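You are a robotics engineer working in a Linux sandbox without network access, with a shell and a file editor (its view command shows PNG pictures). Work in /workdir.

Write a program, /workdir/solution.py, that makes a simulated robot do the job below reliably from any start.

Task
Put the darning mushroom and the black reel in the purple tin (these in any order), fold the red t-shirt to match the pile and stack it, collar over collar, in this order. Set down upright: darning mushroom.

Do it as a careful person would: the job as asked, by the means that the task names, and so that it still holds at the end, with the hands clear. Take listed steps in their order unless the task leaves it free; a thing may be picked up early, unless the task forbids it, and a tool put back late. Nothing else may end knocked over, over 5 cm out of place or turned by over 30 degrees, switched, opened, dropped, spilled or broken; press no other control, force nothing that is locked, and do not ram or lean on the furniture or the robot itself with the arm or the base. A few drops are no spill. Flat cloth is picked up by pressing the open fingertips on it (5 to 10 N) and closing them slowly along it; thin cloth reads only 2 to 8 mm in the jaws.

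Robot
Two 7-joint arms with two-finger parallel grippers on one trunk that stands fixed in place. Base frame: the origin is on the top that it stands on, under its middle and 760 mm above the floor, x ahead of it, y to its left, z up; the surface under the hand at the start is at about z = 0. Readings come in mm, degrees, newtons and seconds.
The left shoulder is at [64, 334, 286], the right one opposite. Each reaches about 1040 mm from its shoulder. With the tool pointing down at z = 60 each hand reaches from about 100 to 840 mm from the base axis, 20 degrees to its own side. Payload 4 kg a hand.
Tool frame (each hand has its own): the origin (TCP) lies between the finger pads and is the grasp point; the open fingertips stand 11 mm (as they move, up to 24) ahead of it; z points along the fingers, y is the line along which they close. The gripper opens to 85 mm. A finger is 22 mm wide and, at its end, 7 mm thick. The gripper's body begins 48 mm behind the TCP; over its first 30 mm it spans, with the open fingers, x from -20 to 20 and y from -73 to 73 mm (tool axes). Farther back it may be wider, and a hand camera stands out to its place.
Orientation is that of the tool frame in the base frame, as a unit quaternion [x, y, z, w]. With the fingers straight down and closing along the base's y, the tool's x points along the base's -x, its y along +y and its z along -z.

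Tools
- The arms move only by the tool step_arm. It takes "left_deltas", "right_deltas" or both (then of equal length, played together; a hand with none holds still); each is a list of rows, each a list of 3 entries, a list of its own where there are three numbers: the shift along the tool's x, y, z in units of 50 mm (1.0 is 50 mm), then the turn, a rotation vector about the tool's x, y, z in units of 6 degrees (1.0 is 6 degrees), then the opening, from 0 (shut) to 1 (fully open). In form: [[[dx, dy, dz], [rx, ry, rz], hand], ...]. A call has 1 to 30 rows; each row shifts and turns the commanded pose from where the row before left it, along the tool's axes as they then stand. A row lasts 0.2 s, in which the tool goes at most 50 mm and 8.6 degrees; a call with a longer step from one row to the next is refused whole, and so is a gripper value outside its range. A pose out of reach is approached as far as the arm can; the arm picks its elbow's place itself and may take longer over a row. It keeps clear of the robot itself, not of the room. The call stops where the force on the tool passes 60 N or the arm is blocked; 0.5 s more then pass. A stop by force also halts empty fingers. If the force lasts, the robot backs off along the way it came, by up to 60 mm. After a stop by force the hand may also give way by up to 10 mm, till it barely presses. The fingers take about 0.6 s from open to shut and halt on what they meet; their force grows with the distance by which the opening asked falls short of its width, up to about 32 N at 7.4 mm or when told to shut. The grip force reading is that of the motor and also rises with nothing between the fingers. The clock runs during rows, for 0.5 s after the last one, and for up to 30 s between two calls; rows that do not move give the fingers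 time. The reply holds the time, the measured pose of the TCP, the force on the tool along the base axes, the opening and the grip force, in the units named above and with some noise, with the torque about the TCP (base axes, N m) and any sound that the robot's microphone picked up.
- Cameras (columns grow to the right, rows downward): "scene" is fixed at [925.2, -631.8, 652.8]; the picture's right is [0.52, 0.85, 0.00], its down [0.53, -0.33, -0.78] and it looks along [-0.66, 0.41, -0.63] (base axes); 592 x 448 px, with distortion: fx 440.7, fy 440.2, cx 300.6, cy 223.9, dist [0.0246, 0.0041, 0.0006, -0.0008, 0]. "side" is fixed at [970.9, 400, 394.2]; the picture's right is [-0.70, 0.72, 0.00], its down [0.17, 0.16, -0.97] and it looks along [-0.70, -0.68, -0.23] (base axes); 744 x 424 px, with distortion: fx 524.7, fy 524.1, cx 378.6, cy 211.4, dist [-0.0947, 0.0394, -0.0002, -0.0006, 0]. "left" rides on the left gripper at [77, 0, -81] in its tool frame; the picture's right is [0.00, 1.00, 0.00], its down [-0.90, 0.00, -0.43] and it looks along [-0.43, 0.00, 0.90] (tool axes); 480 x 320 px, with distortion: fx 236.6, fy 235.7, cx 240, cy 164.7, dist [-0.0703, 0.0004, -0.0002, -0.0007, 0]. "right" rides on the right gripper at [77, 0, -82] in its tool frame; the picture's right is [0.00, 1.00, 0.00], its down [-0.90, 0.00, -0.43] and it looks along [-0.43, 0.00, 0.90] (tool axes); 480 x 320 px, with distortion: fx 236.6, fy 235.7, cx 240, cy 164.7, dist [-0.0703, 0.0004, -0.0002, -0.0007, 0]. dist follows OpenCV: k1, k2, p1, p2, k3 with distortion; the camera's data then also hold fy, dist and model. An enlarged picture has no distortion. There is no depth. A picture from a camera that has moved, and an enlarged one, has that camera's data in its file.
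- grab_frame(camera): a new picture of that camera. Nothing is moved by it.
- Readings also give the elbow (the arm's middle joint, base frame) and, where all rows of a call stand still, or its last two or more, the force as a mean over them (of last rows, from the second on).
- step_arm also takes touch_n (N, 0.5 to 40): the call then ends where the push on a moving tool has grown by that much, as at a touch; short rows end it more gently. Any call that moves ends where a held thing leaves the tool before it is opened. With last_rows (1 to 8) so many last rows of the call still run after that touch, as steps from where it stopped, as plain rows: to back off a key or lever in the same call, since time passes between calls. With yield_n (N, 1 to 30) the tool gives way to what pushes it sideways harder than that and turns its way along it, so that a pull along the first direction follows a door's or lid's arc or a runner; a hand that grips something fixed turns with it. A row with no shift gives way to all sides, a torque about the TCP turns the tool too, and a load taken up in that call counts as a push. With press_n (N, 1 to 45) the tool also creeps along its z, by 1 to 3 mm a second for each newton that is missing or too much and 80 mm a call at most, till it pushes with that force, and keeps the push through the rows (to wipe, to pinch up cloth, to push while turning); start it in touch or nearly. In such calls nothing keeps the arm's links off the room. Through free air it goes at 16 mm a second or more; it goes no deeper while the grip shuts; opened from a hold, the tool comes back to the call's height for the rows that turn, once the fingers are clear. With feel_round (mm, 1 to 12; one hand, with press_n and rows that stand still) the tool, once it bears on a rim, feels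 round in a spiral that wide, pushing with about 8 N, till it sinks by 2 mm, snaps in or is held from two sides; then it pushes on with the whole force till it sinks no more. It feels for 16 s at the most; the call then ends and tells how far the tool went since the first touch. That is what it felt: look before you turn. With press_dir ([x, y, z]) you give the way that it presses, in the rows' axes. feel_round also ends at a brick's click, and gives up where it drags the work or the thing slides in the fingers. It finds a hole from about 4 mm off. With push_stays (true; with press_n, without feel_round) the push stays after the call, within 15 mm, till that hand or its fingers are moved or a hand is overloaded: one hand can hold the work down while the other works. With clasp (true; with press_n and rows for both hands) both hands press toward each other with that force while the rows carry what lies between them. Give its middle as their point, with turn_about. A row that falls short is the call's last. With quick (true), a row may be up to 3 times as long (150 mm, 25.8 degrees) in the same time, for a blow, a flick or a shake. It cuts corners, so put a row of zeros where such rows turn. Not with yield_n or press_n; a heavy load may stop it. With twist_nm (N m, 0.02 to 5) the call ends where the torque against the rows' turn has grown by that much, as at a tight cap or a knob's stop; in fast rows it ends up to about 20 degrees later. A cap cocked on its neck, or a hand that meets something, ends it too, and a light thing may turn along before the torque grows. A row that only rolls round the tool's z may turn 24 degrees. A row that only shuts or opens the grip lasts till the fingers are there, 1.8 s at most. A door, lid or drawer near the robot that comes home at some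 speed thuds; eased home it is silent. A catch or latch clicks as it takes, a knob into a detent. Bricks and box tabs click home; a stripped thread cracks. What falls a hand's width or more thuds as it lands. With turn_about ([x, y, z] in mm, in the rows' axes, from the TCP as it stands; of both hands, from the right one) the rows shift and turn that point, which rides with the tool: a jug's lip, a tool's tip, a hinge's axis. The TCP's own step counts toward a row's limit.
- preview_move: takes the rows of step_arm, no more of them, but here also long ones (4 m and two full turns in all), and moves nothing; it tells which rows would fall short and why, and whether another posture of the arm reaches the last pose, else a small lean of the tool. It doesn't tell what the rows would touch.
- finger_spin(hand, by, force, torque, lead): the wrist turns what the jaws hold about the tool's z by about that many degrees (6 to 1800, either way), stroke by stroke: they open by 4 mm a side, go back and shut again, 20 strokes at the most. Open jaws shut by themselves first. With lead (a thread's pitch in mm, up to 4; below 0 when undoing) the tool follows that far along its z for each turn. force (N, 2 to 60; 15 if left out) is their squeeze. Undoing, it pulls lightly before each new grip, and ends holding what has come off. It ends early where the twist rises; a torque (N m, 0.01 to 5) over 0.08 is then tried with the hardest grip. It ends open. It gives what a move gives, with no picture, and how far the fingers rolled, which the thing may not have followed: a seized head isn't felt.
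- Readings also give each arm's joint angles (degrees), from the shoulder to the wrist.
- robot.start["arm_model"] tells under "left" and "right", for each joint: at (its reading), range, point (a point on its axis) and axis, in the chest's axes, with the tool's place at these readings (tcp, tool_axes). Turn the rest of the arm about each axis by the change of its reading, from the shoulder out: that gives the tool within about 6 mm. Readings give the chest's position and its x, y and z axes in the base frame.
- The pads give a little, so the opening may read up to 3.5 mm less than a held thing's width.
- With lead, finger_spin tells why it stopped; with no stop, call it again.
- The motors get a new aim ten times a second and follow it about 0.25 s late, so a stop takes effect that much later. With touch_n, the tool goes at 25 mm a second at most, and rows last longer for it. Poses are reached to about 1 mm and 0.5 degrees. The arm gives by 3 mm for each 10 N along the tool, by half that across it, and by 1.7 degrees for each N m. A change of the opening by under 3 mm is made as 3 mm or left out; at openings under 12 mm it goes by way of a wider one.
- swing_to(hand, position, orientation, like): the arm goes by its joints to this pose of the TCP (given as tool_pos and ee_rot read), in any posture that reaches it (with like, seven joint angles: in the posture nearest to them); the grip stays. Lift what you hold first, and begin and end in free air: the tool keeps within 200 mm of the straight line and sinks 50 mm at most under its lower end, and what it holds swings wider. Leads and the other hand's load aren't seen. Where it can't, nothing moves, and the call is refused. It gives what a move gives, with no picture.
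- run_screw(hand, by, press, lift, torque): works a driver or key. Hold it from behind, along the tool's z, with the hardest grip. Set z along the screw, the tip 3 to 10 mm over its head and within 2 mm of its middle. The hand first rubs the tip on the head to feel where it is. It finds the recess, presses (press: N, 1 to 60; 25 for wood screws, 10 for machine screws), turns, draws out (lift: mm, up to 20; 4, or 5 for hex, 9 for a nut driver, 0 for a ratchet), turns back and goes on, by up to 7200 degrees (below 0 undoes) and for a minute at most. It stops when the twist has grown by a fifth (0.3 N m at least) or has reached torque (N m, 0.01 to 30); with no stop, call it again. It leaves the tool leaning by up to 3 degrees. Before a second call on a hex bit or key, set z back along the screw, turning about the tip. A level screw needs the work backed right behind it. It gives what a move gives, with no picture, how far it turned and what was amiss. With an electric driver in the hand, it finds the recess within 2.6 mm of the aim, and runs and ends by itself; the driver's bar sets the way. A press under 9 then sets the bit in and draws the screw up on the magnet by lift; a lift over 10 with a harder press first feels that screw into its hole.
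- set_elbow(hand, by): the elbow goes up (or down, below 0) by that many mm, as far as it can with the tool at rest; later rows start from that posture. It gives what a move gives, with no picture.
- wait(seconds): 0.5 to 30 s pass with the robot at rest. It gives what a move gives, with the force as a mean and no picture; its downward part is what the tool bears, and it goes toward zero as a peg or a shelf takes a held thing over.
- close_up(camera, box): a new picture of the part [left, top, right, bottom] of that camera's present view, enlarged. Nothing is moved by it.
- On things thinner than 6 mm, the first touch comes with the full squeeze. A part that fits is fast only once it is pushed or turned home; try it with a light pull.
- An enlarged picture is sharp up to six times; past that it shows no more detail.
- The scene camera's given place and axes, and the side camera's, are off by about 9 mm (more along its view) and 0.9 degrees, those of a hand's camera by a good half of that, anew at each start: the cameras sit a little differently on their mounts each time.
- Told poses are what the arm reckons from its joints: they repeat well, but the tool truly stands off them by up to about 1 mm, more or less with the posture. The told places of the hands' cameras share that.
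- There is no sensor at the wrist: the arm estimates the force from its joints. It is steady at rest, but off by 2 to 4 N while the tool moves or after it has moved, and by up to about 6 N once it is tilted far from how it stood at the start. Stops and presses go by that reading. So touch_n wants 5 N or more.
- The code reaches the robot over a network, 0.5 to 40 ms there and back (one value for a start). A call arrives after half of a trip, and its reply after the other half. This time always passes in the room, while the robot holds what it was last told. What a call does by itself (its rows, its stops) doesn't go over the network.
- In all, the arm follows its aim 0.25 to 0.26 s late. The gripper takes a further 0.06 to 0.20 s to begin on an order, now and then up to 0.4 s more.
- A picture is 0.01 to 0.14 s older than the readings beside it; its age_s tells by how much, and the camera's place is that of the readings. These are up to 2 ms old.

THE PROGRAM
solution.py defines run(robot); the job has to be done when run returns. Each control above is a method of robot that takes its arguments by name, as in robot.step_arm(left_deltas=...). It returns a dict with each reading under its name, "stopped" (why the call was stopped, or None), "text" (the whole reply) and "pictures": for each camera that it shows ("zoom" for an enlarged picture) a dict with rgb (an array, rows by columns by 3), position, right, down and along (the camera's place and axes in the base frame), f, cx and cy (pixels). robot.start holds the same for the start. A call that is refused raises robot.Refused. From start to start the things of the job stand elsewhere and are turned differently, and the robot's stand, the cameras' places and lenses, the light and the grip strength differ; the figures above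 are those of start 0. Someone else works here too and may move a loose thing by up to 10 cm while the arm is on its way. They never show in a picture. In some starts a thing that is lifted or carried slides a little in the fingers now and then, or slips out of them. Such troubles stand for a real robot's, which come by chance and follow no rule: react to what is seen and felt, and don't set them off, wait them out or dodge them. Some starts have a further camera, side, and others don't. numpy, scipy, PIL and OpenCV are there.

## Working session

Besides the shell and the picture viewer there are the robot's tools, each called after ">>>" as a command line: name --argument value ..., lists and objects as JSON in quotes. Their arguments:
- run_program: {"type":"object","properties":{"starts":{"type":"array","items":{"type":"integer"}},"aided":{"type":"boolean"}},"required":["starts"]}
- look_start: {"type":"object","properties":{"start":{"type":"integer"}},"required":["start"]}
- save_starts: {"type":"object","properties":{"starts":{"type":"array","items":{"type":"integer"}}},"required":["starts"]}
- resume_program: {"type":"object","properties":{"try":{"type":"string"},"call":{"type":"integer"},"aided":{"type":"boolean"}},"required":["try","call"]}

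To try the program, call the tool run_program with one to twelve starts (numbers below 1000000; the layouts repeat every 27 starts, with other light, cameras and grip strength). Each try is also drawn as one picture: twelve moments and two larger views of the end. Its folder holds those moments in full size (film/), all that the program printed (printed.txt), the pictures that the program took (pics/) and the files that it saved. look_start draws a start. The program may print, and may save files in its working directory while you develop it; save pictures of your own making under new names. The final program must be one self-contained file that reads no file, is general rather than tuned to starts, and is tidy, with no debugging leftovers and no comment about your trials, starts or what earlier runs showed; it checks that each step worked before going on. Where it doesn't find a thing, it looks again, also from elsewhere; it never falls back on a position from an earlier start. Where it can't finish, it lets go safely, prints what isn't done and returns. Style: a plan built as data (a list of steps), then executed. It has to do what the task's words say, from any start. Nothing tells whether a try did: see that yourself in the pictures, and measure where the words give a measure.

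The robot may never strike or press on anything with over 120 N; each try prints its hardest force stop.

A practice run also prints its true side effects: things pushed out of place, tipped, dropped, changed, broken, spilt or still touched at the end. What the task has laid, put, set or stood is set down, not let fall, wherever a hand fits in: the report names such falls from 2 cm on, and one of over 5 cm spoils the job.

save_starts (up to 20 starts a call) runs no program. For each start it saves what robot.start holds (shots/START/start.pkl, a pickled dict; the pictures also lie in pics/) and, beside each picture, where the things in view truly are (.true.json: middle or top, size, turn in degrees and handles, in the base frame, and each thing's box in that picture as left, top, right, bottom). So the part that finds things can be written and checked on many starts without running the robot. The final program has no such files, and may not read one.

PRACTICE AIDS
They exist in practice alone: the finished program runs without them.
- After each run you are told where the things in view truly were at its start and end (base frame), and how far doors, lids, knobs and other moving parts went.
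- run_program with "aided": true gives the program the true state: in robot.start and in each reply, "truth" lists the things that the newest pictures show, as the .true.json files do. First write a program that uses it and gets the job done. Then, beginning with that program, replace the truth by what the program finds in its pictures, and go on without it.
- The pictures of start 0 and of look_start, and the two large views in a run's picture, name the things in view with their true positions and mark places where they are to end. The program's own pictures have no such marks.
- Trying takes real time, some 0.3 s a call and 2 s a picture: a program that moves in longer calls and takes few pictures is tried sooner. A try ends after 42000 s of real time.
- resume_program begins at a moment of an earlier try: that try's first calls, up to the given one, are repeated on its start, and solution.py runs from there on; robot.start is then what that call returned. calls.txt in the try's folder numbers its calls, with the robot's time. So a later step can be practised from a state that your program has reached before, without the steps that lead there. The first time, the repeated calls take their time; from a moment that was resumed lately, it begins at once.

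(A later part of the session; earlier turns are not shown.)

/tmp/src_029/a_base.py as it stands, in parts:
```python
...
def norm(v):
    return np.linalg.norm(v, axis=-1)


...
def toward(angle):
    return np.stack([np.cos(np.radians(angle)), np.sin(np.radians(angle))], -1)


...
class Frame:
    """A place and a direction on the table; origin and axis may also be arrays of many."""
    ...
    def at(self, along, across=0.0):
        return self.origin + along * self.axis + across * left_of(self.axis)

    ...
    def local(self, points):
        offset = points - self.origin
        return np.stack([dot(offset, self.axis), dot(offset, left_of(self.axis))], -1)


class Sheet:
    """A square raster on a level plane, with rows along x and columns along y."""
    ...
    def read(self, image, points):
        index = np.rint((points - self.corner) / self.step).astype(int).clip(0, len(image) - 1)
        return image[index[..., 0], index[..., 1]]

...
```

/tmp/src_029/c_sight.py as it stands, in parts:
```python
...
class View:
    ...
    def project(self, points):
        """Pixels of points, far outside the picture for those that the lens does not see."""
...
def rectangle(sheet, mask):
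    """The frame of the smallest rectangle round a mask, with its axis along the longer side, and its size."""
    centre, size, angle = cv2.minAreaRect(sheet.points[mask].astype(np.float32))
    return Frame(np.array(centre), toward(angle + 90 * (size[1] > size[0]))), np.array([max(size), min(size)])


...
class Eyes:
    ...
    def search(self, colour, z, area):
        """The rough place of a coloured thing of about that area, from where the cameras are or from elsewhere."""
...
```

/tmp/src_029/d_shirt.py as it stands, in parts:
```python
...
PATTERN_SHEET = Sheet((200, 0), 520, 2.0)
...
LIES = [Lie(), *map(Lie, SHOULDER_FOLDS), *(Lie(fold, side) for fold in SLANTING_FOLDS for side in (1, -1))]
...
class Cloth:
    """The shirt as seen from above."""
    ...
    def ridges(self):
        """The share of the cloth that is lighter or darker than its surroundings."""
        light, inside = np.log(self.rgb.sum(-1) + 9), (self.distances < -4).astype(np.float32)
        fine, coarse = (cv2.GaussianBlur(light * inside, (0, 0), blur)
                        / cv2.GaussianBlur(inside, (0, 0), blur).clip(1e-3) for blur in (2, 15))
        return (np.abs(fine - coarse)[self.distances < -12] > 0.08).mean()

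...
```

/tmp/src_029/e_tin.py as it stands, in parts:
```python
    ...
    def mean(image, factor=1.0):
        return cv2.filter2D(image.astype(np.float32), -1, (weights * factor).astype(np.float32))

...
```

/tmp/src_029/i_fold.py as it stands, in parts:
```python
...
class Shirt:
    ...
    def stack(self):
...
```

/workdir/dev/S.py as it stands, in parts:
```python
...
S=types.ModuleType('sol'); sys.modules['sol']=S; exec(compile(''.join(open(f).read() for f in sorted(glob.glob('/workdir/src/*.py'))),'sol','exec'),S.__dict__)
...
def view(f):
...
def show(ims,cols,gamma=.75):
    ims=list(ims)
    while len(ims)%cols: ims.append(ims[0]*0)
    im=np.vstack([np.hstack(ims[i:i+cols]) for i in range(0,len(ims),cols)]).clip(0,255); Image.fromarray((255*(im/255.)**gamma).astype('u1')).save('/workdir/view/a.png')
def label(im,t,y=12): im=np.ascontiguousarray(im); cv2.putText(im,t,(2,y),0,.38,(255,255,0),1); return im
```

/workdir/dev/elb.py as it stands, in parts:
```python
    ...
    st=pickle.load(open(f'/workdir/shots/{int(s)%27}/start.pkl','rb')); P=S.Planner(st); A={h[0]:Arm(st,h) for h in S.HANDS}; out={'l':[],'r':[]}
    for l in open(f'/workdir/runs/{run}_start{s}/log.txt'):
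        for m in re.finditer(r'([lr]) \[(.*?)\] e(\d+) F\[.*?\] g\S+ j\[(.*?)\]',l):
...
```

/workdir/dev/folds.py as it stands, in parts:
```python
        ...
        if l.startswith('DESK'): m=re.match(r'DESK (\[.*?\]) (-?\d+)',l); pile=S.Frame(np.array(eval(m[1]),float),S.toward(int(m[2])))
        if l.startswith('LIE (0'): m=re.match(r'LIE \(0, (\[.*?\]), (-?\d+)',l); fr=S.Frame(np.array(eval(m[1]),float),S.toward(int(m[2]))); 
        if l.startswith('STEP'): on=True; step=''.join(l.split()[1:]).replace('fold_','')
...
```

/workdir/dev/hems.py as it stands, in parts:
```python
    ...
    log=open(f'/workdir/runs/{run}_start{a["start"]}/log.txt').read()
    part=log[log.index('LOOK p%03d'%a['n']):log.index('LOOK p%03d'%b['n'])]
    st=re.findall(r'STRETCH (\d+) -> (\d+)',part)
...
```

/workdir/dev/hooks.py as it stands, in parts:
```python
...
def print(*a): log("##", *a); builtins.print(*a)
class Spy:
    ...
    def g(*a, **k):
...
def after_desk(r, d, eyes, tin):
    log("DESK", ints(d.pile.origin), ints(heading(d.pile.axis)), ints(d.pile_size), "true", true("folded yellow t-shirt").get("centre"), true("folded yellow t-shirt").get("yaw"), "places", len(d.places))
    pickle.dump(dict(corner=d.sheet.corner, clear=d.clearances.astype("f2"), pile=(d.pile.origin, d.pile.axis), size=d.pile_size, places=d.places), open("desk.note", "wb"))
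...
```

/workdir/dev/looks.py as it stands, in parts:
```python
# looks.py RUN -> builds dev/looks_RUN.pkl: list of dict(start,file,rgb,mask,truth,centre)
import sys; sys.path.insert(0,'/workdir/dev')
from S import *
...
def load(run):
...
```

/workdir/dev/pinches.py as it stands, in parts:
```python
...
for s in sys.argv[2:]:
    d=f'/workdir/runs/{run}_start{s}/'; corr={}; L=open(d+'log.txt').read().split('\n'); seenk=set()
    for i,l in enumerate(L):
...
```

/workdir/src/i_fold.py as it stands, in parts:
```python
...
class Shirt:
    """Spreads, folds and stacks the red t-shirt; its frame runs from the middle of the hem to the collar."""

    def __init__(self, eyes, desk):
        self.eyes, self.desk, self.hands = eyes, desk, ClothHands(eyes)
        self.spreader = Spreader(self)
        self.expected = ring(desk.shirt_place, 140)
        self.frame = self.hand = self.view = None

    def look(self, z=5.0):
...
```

View /workdir/view/a.png

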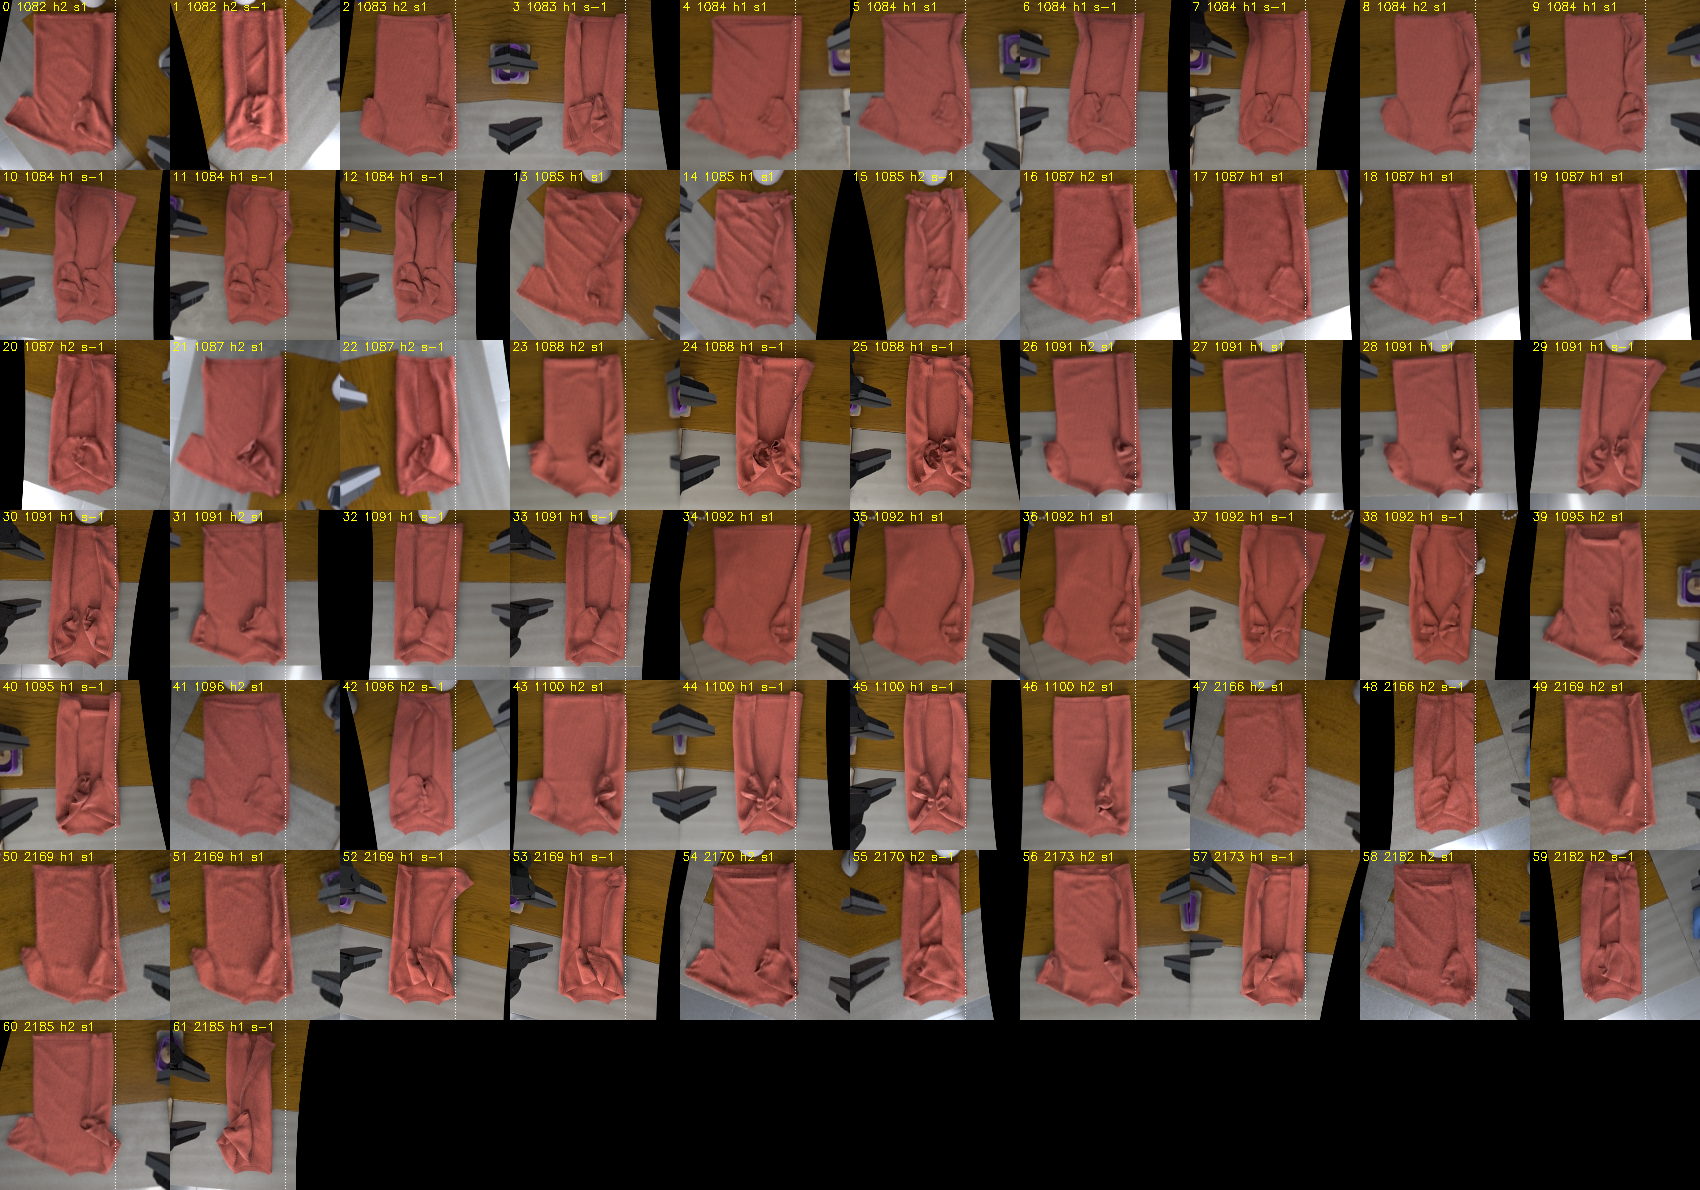

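```bash
cd /workdir; cat dev/S.py | head -30; cat > dev/rough.py <<'E'
# rough.py RUN.. : all flat lies sorted by a roughness measure
import sys; sys.path.insert(0,'/workdir/dev')
from looks import *
import re
rows=[]
for run in sys.argv[1:]:
  for d in load(run):
    log=open(f'/workdir/runs/{run}_start{d["start"]}/log.txt').read()
    part=log[log.index('LOOK p%03d'%d['n']):].split('LOOK')[1]
    m=re.search(r'LIE \(0, (\[.*?\]), (-?\d+)',part)
    if not m or (run=='027' and d['start'] in (1080,1083) and 60<d['n']<140): continue
    fr=S.Frame(np.array(eval(m[1]),float),S.toward(float(m[2]))); c=S.Cloth(S.Sheet(d['centre'],440,2.),d['mask'],d['rgb'].astype('f4'))
    loc=fr.local(c.outline); e=S.PATTERN_SHEET.read(S.LIES[0].errors,loc); body=~((loc[:,0]>245)&(np.abs(loc[:,1])>150)); eb=e[body]
    px=176; g=np.stack(np.meshgrid(np.linspace(-40,480,px),np.linspace(-260,260,px),indexing='ij'),-1); P=fr.at(g[...,:1],g[...,1:])
    mm=((P-d['centre']+440)/2).astype('f4'); im=cv2.remap(d['rgb'],mm[...,1],mm[...,0],cv2.INTER_LINEAR).astype('f4'); im*=130/np.median(im[50:120,50:120,0]); im=im.clip(0,255).astype('u1')
    r=max(eb.mean()/2,np.percentile(eb,96)/13,c.ridges()/float(os.environ.get('RG',.38)))
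    rows.append((r,label(label(im,f"{d['start']}/{d['n']} {r:.2f}",10),f"{eb.mean():.1f} {np.percentile(eb,96):.0f} {c.ridges():.2f}",px-4)))
rows.sort(key=lambda r:r[0]); print(len(rows)); show([r[1] for r in rows],11,.8)
E
python3 dev/rough.py 027 029
```

```text
import sys,glob,types,pickle,os,numpy as np,cv2
from PIL import Image
S=types.ModuleType('sol'); sys.modules['sol']=S; exec(compile(''.join(open(f).read() for f in sorted(glob.glob('/workdir/src/*.py'))),'sol','exec'),S.__dict__)
_pl={}; WB=True; CAL=not os.environ.get('NOCAL'); OFF=pickle.load(open('/workdir/dev/offsets.pkl','rb'))
def view(f):
    p=pickle.load(open(f,'rb')); cam=f[:-4].split('_')[-1].lstrip('z'); st=int(f.split('start')[1].split('/')[0]); gp=f'/workdir/shots/{st}/start.pkl'
    v=S.View(p,p['gains'] if 'gains' in p else S.white_gains(pickle.load(open(gp,'rb'))['pictures'][cam]['rgb']) if os.path.exists(gp) and WB else 1.)
    if cam in S.HANDS and 'pose' in p and CAL: v.position+=S.axes_of(p['pose'][cam])@p.get('offset',OFF.get((st,cam),np.zeros(3)))
    v.T={}; v.p=p; v.name=f.split('start')[1].replace('.pkl','')
    for t in p.get('truth') or []:
        if 'centre' in t: v.T[t['name']]=t
    cam=f[:-4].split('_')[-1]; cam=cam[1:] if cam[0]=='z' else cam; v.cam=cam; v.zoom=f[:-4].split('_')[-1][0]=='z'
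    if 'pose' in p:
        i=int(f.split('start')[1].split('/')[0])%27
        if i not in _pl: _pl[i]=S.Planner(pickle.load(open(f'/workdir/shots/{i}/start.pkl','rb')))
        for h,pose in p['pose'].items():
            first=len(S.HAND_BALLS)*(h==cam); v.hide_balls(_pl[i].balls(h,pose)[first:],S.RADII[first:])
            if h==cam: v.hide_fingers(pose)
    return v
def show(ims,cols,gamma=.75):
    ims=list(ims)
    while len(ims)%cols: ims.append(ims[0]*0)
    im=np.vstack([np.hstack(ims[i:i+cols]) for i in range(0,len(ims),cols)]).clip(0,255); Image.fromarray((255*(im/255.)**gamma).astype('u1')).save('/workdir/view/a.png')
def label(im,t,y=12): im=np.ascontiguousarray(im); cv2.putText(im,t,(2,y),0,.38,(255,255,0),1); return im
93
```

View /workdir/view/a.png

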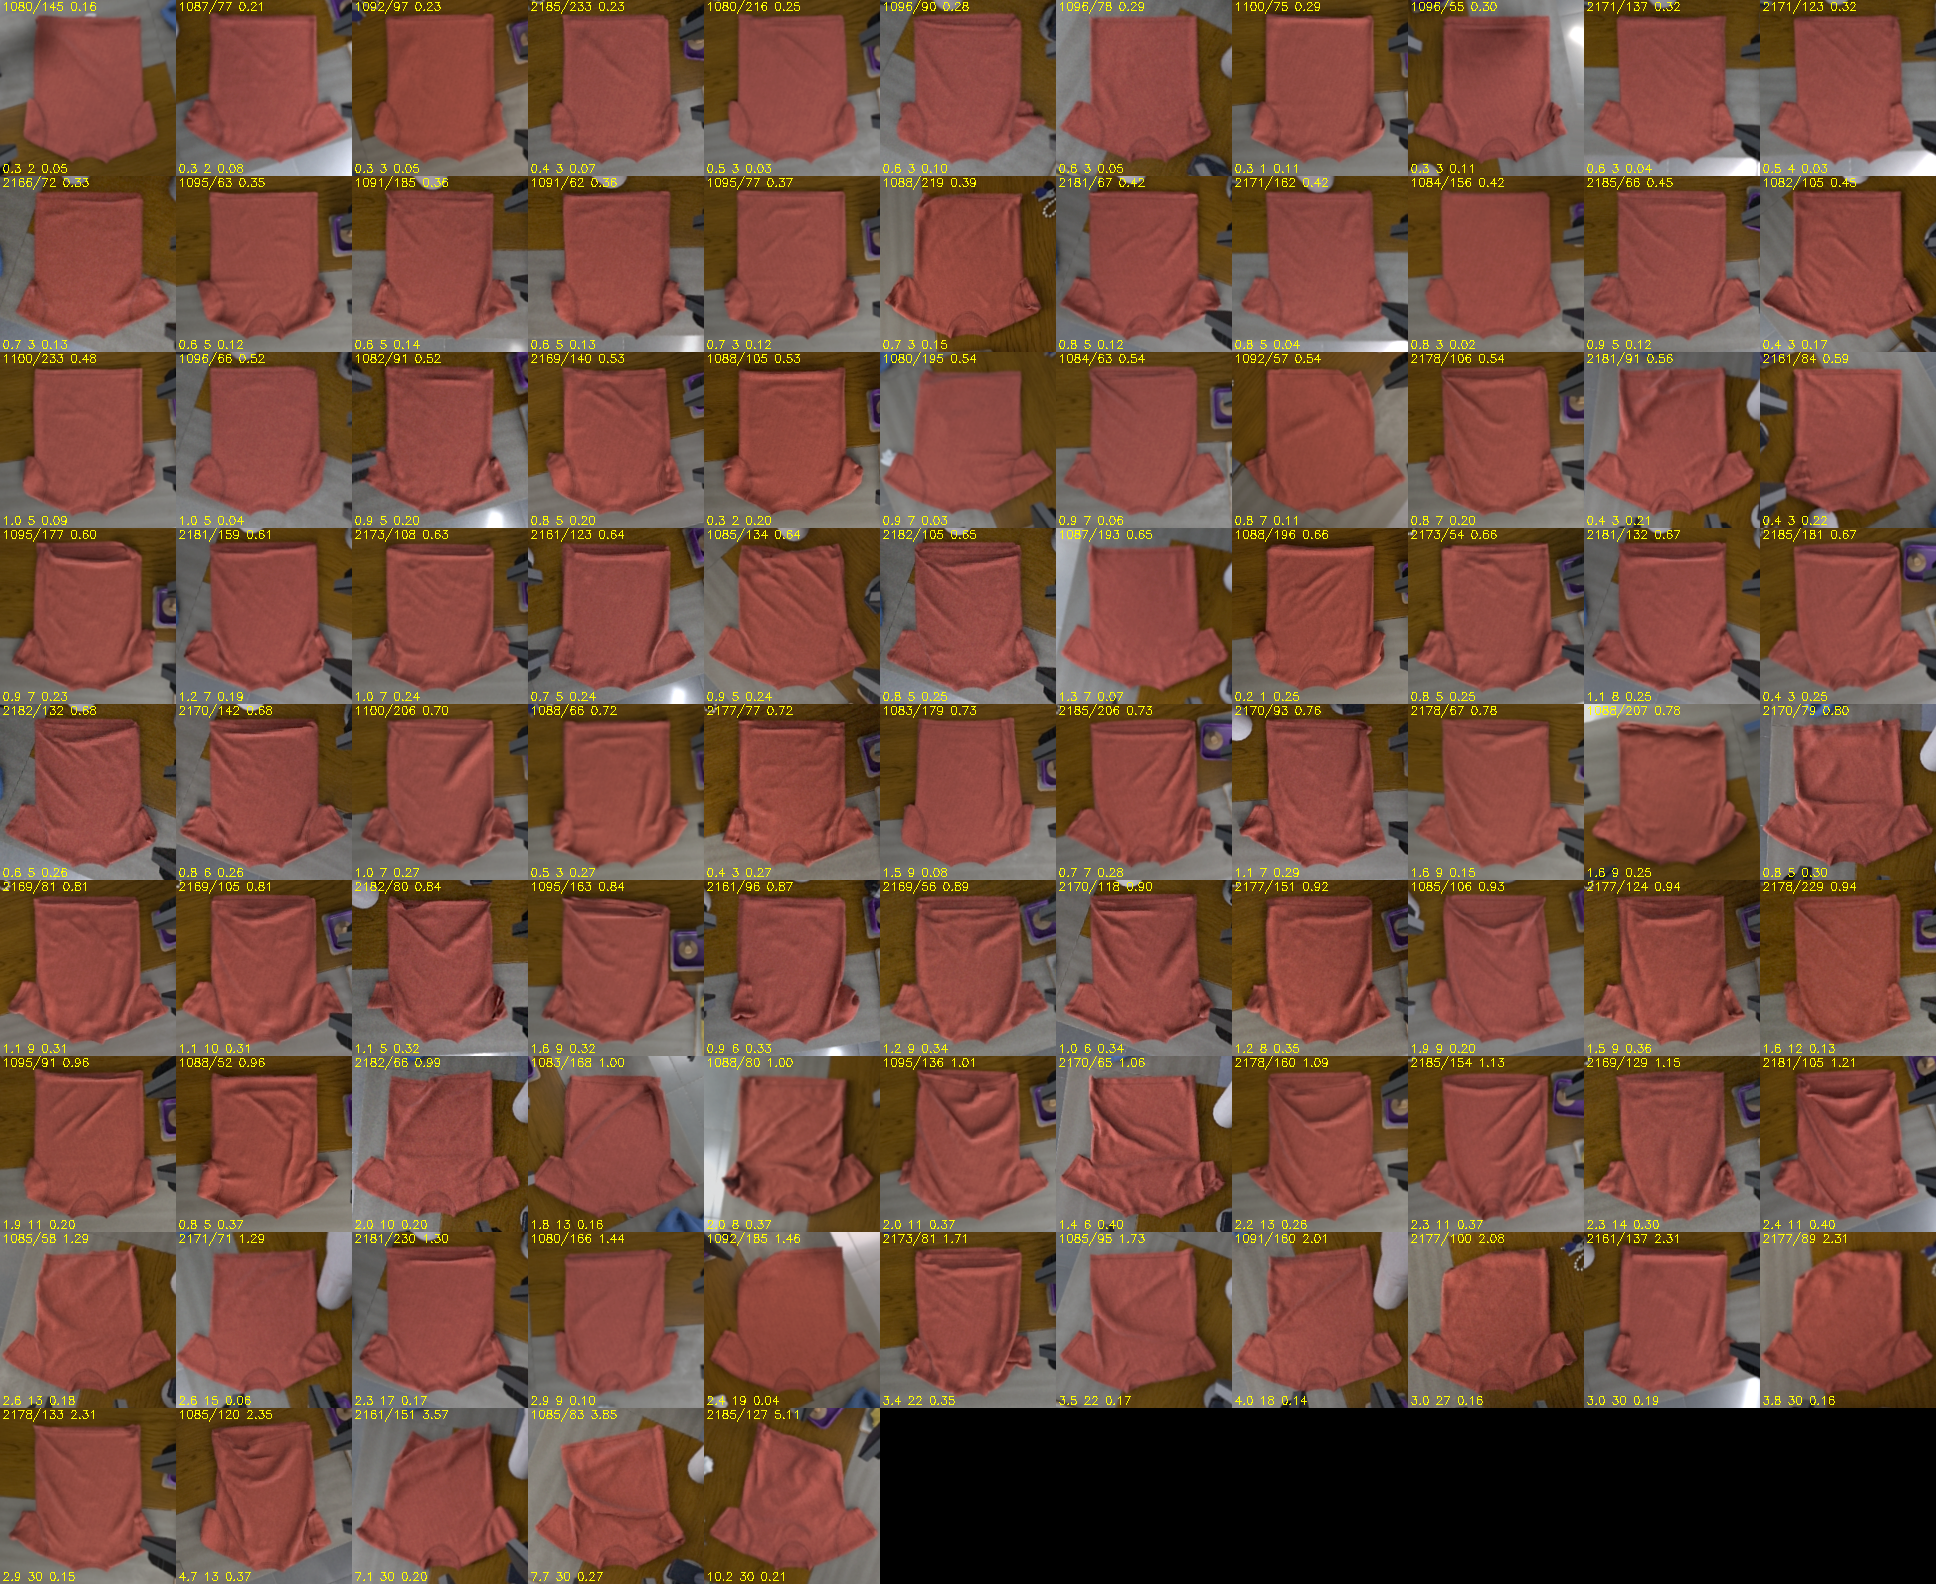

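```bash
cd /workdir; cat > /tmp/s2.py <<'E'
import sys; sys.path.insert(0,'/workdir/dev')
from S import *
import re
ims=[]
for run,s in [('029',x) for x in (2166,2169,2170,2173,2182)]:
    log=open(f'/workdir/runs/{run}_start{s}/log.txt').read(); part=log[log.index('STEP stack'):]
    for l in part.split('\n'):
        if l.startswith(('CHOSE','CORR','TIPS','FOLDED','   ->')) or 'carry t' in l: print(s,re.sub(r' j\[.*?\]','',l)[:190])
    ys=[view(f).T.get('folded yellow t-shirt') for f in sorted(glob.glob(f'/workdir/runs/{run}_start{s}/p*_pile_*.pkl'))]; y=[t for t in ys if t][-1]
    pile=S.Frame(np.array(y['centre'][:2]),S.toward(y['yaw']-90)); print('true pile',y['centre'],y['yaw']-90)
    for l in part.split('\n'):
        if l.startswith('LOOK'):
            f=f'/workdir/runs/{run}_start{s}/'+l.split()[1]; v=view(f); t=v.T['red t-shirt']; print(s,l.split()[1],'true corners in pile',np.rint(pile.local(np.array(t['corners'])[:,:2])).astype(int).tolist(),'neck',np.rint(pile.local(np.array(t['neck'][:2]))),t['top_z'])
            c=np.array(t['centre'][:2]); fr=pile if t['top_z']>70 and np.linalg.norm(c-pile.origin)<80 else S.Frame(c,pile.axis); z=t['centre'][2]
            px=300; g=np.stack(np.meshgrid(np.linspace(-170,170,px),np.linspace(-170,170,px),indexing='ij'),-1); P=fr.at(g[...,:1],g[...,1:])
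            m=v.project(np.dstack([P,np.full((px,px),z)])).astype('f4'); im=cv2.remap(v.rgb,m,None,cv2.INTER_LINEAR); im*=130/np.median(im[120:180,120:180,0]); im=im.clip(0,255).astype('u1')
            if fr is pile: cv2.rectangle(im,(int((170-94.5)/340*px),int((170-114.5)/340*px)),(int((170+94.5)/340*px),int((170+114.5)/340*px)),(255,255,255),1)
            ims.append(label(im,f'{s} {l.split()[1]}'))
show(ims,6,.8)
E
python3 /tmp/s2.py
```

```text
2166 FOLDED 228 [[91, -99], [309, 98]] pile [[-244, -588], [-10, -364]] area 403 ridges 0.19
2166    -> [103, -253] 14 [[91, -99], [309, 98]] fill 0.94
2166 CHOSE cost 7.1 span 0 left [234, -162] in 14 -> [342, 345, 75] right [272, -288] in 26 -> [351, 203, 77] stroke -178 cpu 0.5
2166 CORR p116_pinch_left.pkl [-1, 2]
2166 CORR p117_pinch_right.pkl [12, -4]
2166 TIPS shut left z[7.0, 3.0] cmd[4.5, 0.9] pitch 15.0 lean 12 F6 g8.4 | right z[3.0, -0.4] cmd[1.9, -1.4] pitch 14.2 lean 42 F7 g8.1
2166   . carry t=519.2 n29 [363s] l [338 345 75 -94 -7 13] F[1 0 1] g7.5 | r [355 203 74 -70 -13 34] F[2 1 -1] g7.5 
2166 FOLDED 228 [[-120, -83], [104, 121]] pile [[-120, -83], [104, 121]] area 399 ridges 0.32
2166    -> [405, 292] 5 [[-118, -100], [102, 102]] fill 0.9
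2166 CHOSE cost 4.0 span 0 left [345, 362] in 5 -> [346, 345, 76] right [354, 230] in 5 -> [348, 223, 73] stroke -178 cpu 0.5
2166 CORR p126_pinch_left.pkl [0, -2]
2166 CORR p127_pinch_right.pkl [-3, 2]
2166 TIPS shut left z[53.5, 49.7] cmd[52.7, 49.2] pitch 14.9 lean -30 F5 g8.7 | right z[57.3, 53.6] cmd[54.3, 50.7] pitch 14.5 lean 12 F6 g8.1
2166   . carry t=560.8 n21 [315s] l [347 344 76 94 3 -36] F[3 -3 -2] g8.4 | r [345 224 72 94 -1 12] F[2 3 1] g7.2 
2166 FOLDED 228 [[-109, -115], [107, 96]] pile [[-111, -98], [109, 115]] area 386 ridges 0.46
2166    -> [406, 276] 9 [[-104, -104], [106, 105]] fill 0.88
true pile [404.0, 280.0, 40.0] 1.0
2166 p115_look_right.pkl true corners in pile [[-226, -416], [-175, -599], [9, -548], [-37, -368]] neck [-215. -501.] 38.0
2166 p125_look_left.pkl true corners in pile [[-112, 92], [-90, -78], [104, -75], [74, 117]] neck [-109.    6.] 101.0
2166 p135_look_left.pkl true corners in pile [[-107, 70], [-84, -86], [111, -84], [76, 108]] neck [-80.   3.] 104.0
2169 FOLDED 226 [[-13, -103], [208, 98]] pile [[-402, -461], [-159, -233]] area 408 ridges 0.45
2169    -> [397, -481] 33 [[-12, -101], [207, 101]] fill 0.93
2169 CHOSE cost 6.0 span 0 left [411, -404] in 33 -> [361, 14, 73] right [482, -515] in 33 -> [447, -72, 75] stroke -135 cpu 0.4
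2169 CORR p207_pinch_left.pkl [2, -5]
2169 CORR p208_pinch_right.pkl [-1, 4]
2169 TIPS shut left z[8.9, 5.1] cmd[4.1, 0.6] pitch 14.3 lean -25 F9 g8.7 | right z[7.8, 4.0] cmd[4.5, 0.9] pitch 14.5 lean 18 F12 g8.7
2169   . carry t=893.4 n17 [287s] l [521 89 247 -48 14 -16] F[3 -4 0] g8.0 | r [603 7 242 -48 -2 24] F[-2 2 0] g8.4 
2169   . carry t=897.2 n16 [130s] l [364 12 73 -46 8 -9] F[5 -3 2] g8.0 | r [450 -72 74 -46 -16 18] F[-1 4 0] g8.4 
2169 FOLDED 226 [[-117, -110], [98, 93]] pile [[-117, -110], [98, 93]] area 409 ridges 0.2
2169    -> [442, 10] 45 [[-117, -103], [98, 101]] fill 0.93
true pile [434.0, 12.0, 40.0] 43.0
2169 p206_look_right.pkl true corners in pile [[-375, -433], [-196, -467], [-153, -277], [-345, -254]] neck [-366. -340.] 40.0
2169 p216_look_left.pkl true corners in pile [[-103, 85], [-95, -104], [91, -102], [90, 92]] neck [-106.   -9.] 87.0
2170 FOLDED 225 [[87, -101], [309, 96]] pile [[-280, -545], [-51, -340]] area 404 ridges 0.59
2170    -> [93, -210] 10 [[85, -98], [309, 98]] fill 0.92
2170 CHOSE cost 9.6 span 0 left [235, -112] in 10 -> [344, 353, 73] right [253, -242] in 22 -> [352, 220, 77] stroke -174 cpu 0.6
2170 CORR p189_pinch_left.pkl [0, 9]
2170 CORR p190_pinch_right.pkl [-2, 1]
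2170 TIPS shut left z[5.7, 1.7] cmd[2.4, -1.3] pitch 14.9 lean -1 F8 g8.4 | right z[6.5, 3.2] cmd[4.2, 0.9] pitch 14.4 lean 42 F9 g7.7
2170   . carry t=769.6 n17 [186s] l [484 221 244 -80 0 0] F[0 -1 1] g8.0 | r [498 90 247 -68 -7 38] F[-1 -1 1] g6.6 
2170   . carry t=773.5 n17 [185s] l [348 352 72 -80 -8 -1] F[1 0 1] g8.0 | r [350 220 78 -68 -13 33] F[0 -1 -1] g6.6 
2170 FOLDED 225 [[-116, -103], [108, 96]] pile [[-116, -103], [108, 96]] area 401 ridges 0.59
2170    -> [405, 275] 10 [[-113, -101], [104, 101]] fill 0.91
true pile [402.0, 282.0, 40.0] 4.0
2170 p188_look_right.pkl true corners in pile [[-245, -370], [-207, -559], [-32, -533], [-52, -345]] neck [-254. -460.] 36.0
2170 p198_look_left.pkl true corners in pile [[-111, 81], [-91, -89], [111, -96], [82, 97]] neck [-99.  -3.] 88.0
2173 FOLDED 229 [[35, -98], [260, 98]] pile [[-392, -446], [-161, -245]] area 410 ridges 0.44
2173    -> [424, -535] 45 [[35, -98], [260, 98]] fill 0.93
2173 CHOSE cost 8.7 span 0 left [460, -418] in 45 -> [369, -4, 77] right [547, -519] in 45 -> [459, -93, 73] stroke -130 cpu 0.7
2173 CORR p151_pinch_left.pkl [-2, -3]
2173 CORR p152_pinch_right.pkl [-4, 2]
2173 TIPS shut left z[10.3, 6.6] cmd[7.4, 4.0] pitch 14.6 lean -36 F4 g8.8 | right z[7.8, 4.0] cmd[4.6, 0.9] pitch 14.5 lean 6 F12 g8.5
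2173   . carry t=631.6 n20 [325s] l [535 194 247 -36 28 -21] F[3 0 -1] g8.2 | r [631 113 252 -37 6 21] F[-1 3 1] g8.2 
2173   . carry t=636.5 n19 [313s] l [370 -5 75 -37 24 -8] F[2 -1 -1] g7.5 | r [461 -93 73 -37 -10 7] F[-1 3 0] g8.2 
2173 FOLDED 229 [[-115, -112], [104, 91]] pile [[-115, -112], [104, 91]] area 400 ridges 0.46
2173    -> [448, -5] 48 [[-113, -101], [104, 100]] fill 0.92
true pile [440.0, -2.0, 40.0] 48.0
2173 p150_look_right.pkl true corners in pile [[-348, -257], [-368, -433], [-165, -454], [-153, -266]] neck [-369. -362.] 36.0
2173 p160_look_left.pkl true corners in pile [[-104, 74], [-98, -107], [98, -108], [103, 82]] neck [-97. -24.] 85.0
2182 FOLDED 227 [[79, -96], [292, 97]] pile [[-269, -593], [-6, -355]] area 364 ridges 0.52
2182    -> [131, -306] 30 [[79, -97], [292, 96]] fill 0.89
2182 CHOSE cost 9.0 span 0 left [213, -173] in 30 -> [346, 354, 74] right [289, -282] in 42 -> [362, 222, 76] stroke -178 cpu 0.5
2182 CORR p177_pinch_left.pkl [-2, 8]
2182 CORR p178_pinch_right.pkl [-5, 2]
2182 TIPS shut left z[7.1, 3.4] cmd[3.8, 0.2] pitch 14.4 lean -0 F5 g8.0 | right z[6.2, 2.5] cmd[3.9, 0.4] pitch 14.4 lean 30 F13 g8.8
2182   . carry t=737.8 n17 [200s] l [492 210 244 -81 0 -4] F[1 0 0] g7.1 | r [519 82 234 -70 -2 31] F[0 2 2] g7.7 
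2182   . carry t=742.3 n16 [180s] l [349 355 71 -90 -8 0] F[2 -1 1] g6.8 | r [359 224 76 -69 -11 28] F[1 0 1] g7.7 
2182 FOLDED 227 [[-122, -104], [101, 88]] pile [[-122, -104], [101, 88]] area 367 ridges 0.6
2182    -> [410, 269] 2 [[-122, -95], [101, 97]] fill 0.86
true pile [404.0, 280.0, 40.0] 1.0
2182 p176_look_right.pkl true corners in pile [[-250, -463], [-171, -604], [10, -527], [-77, -363]] neck [-193. -513.] 43.0
2182 p186_look_left.pkl true corners in pile [[-104, 81], [-86, -80], [98, -101], [98, 83]] neck [-95.   6.] 90.0
```

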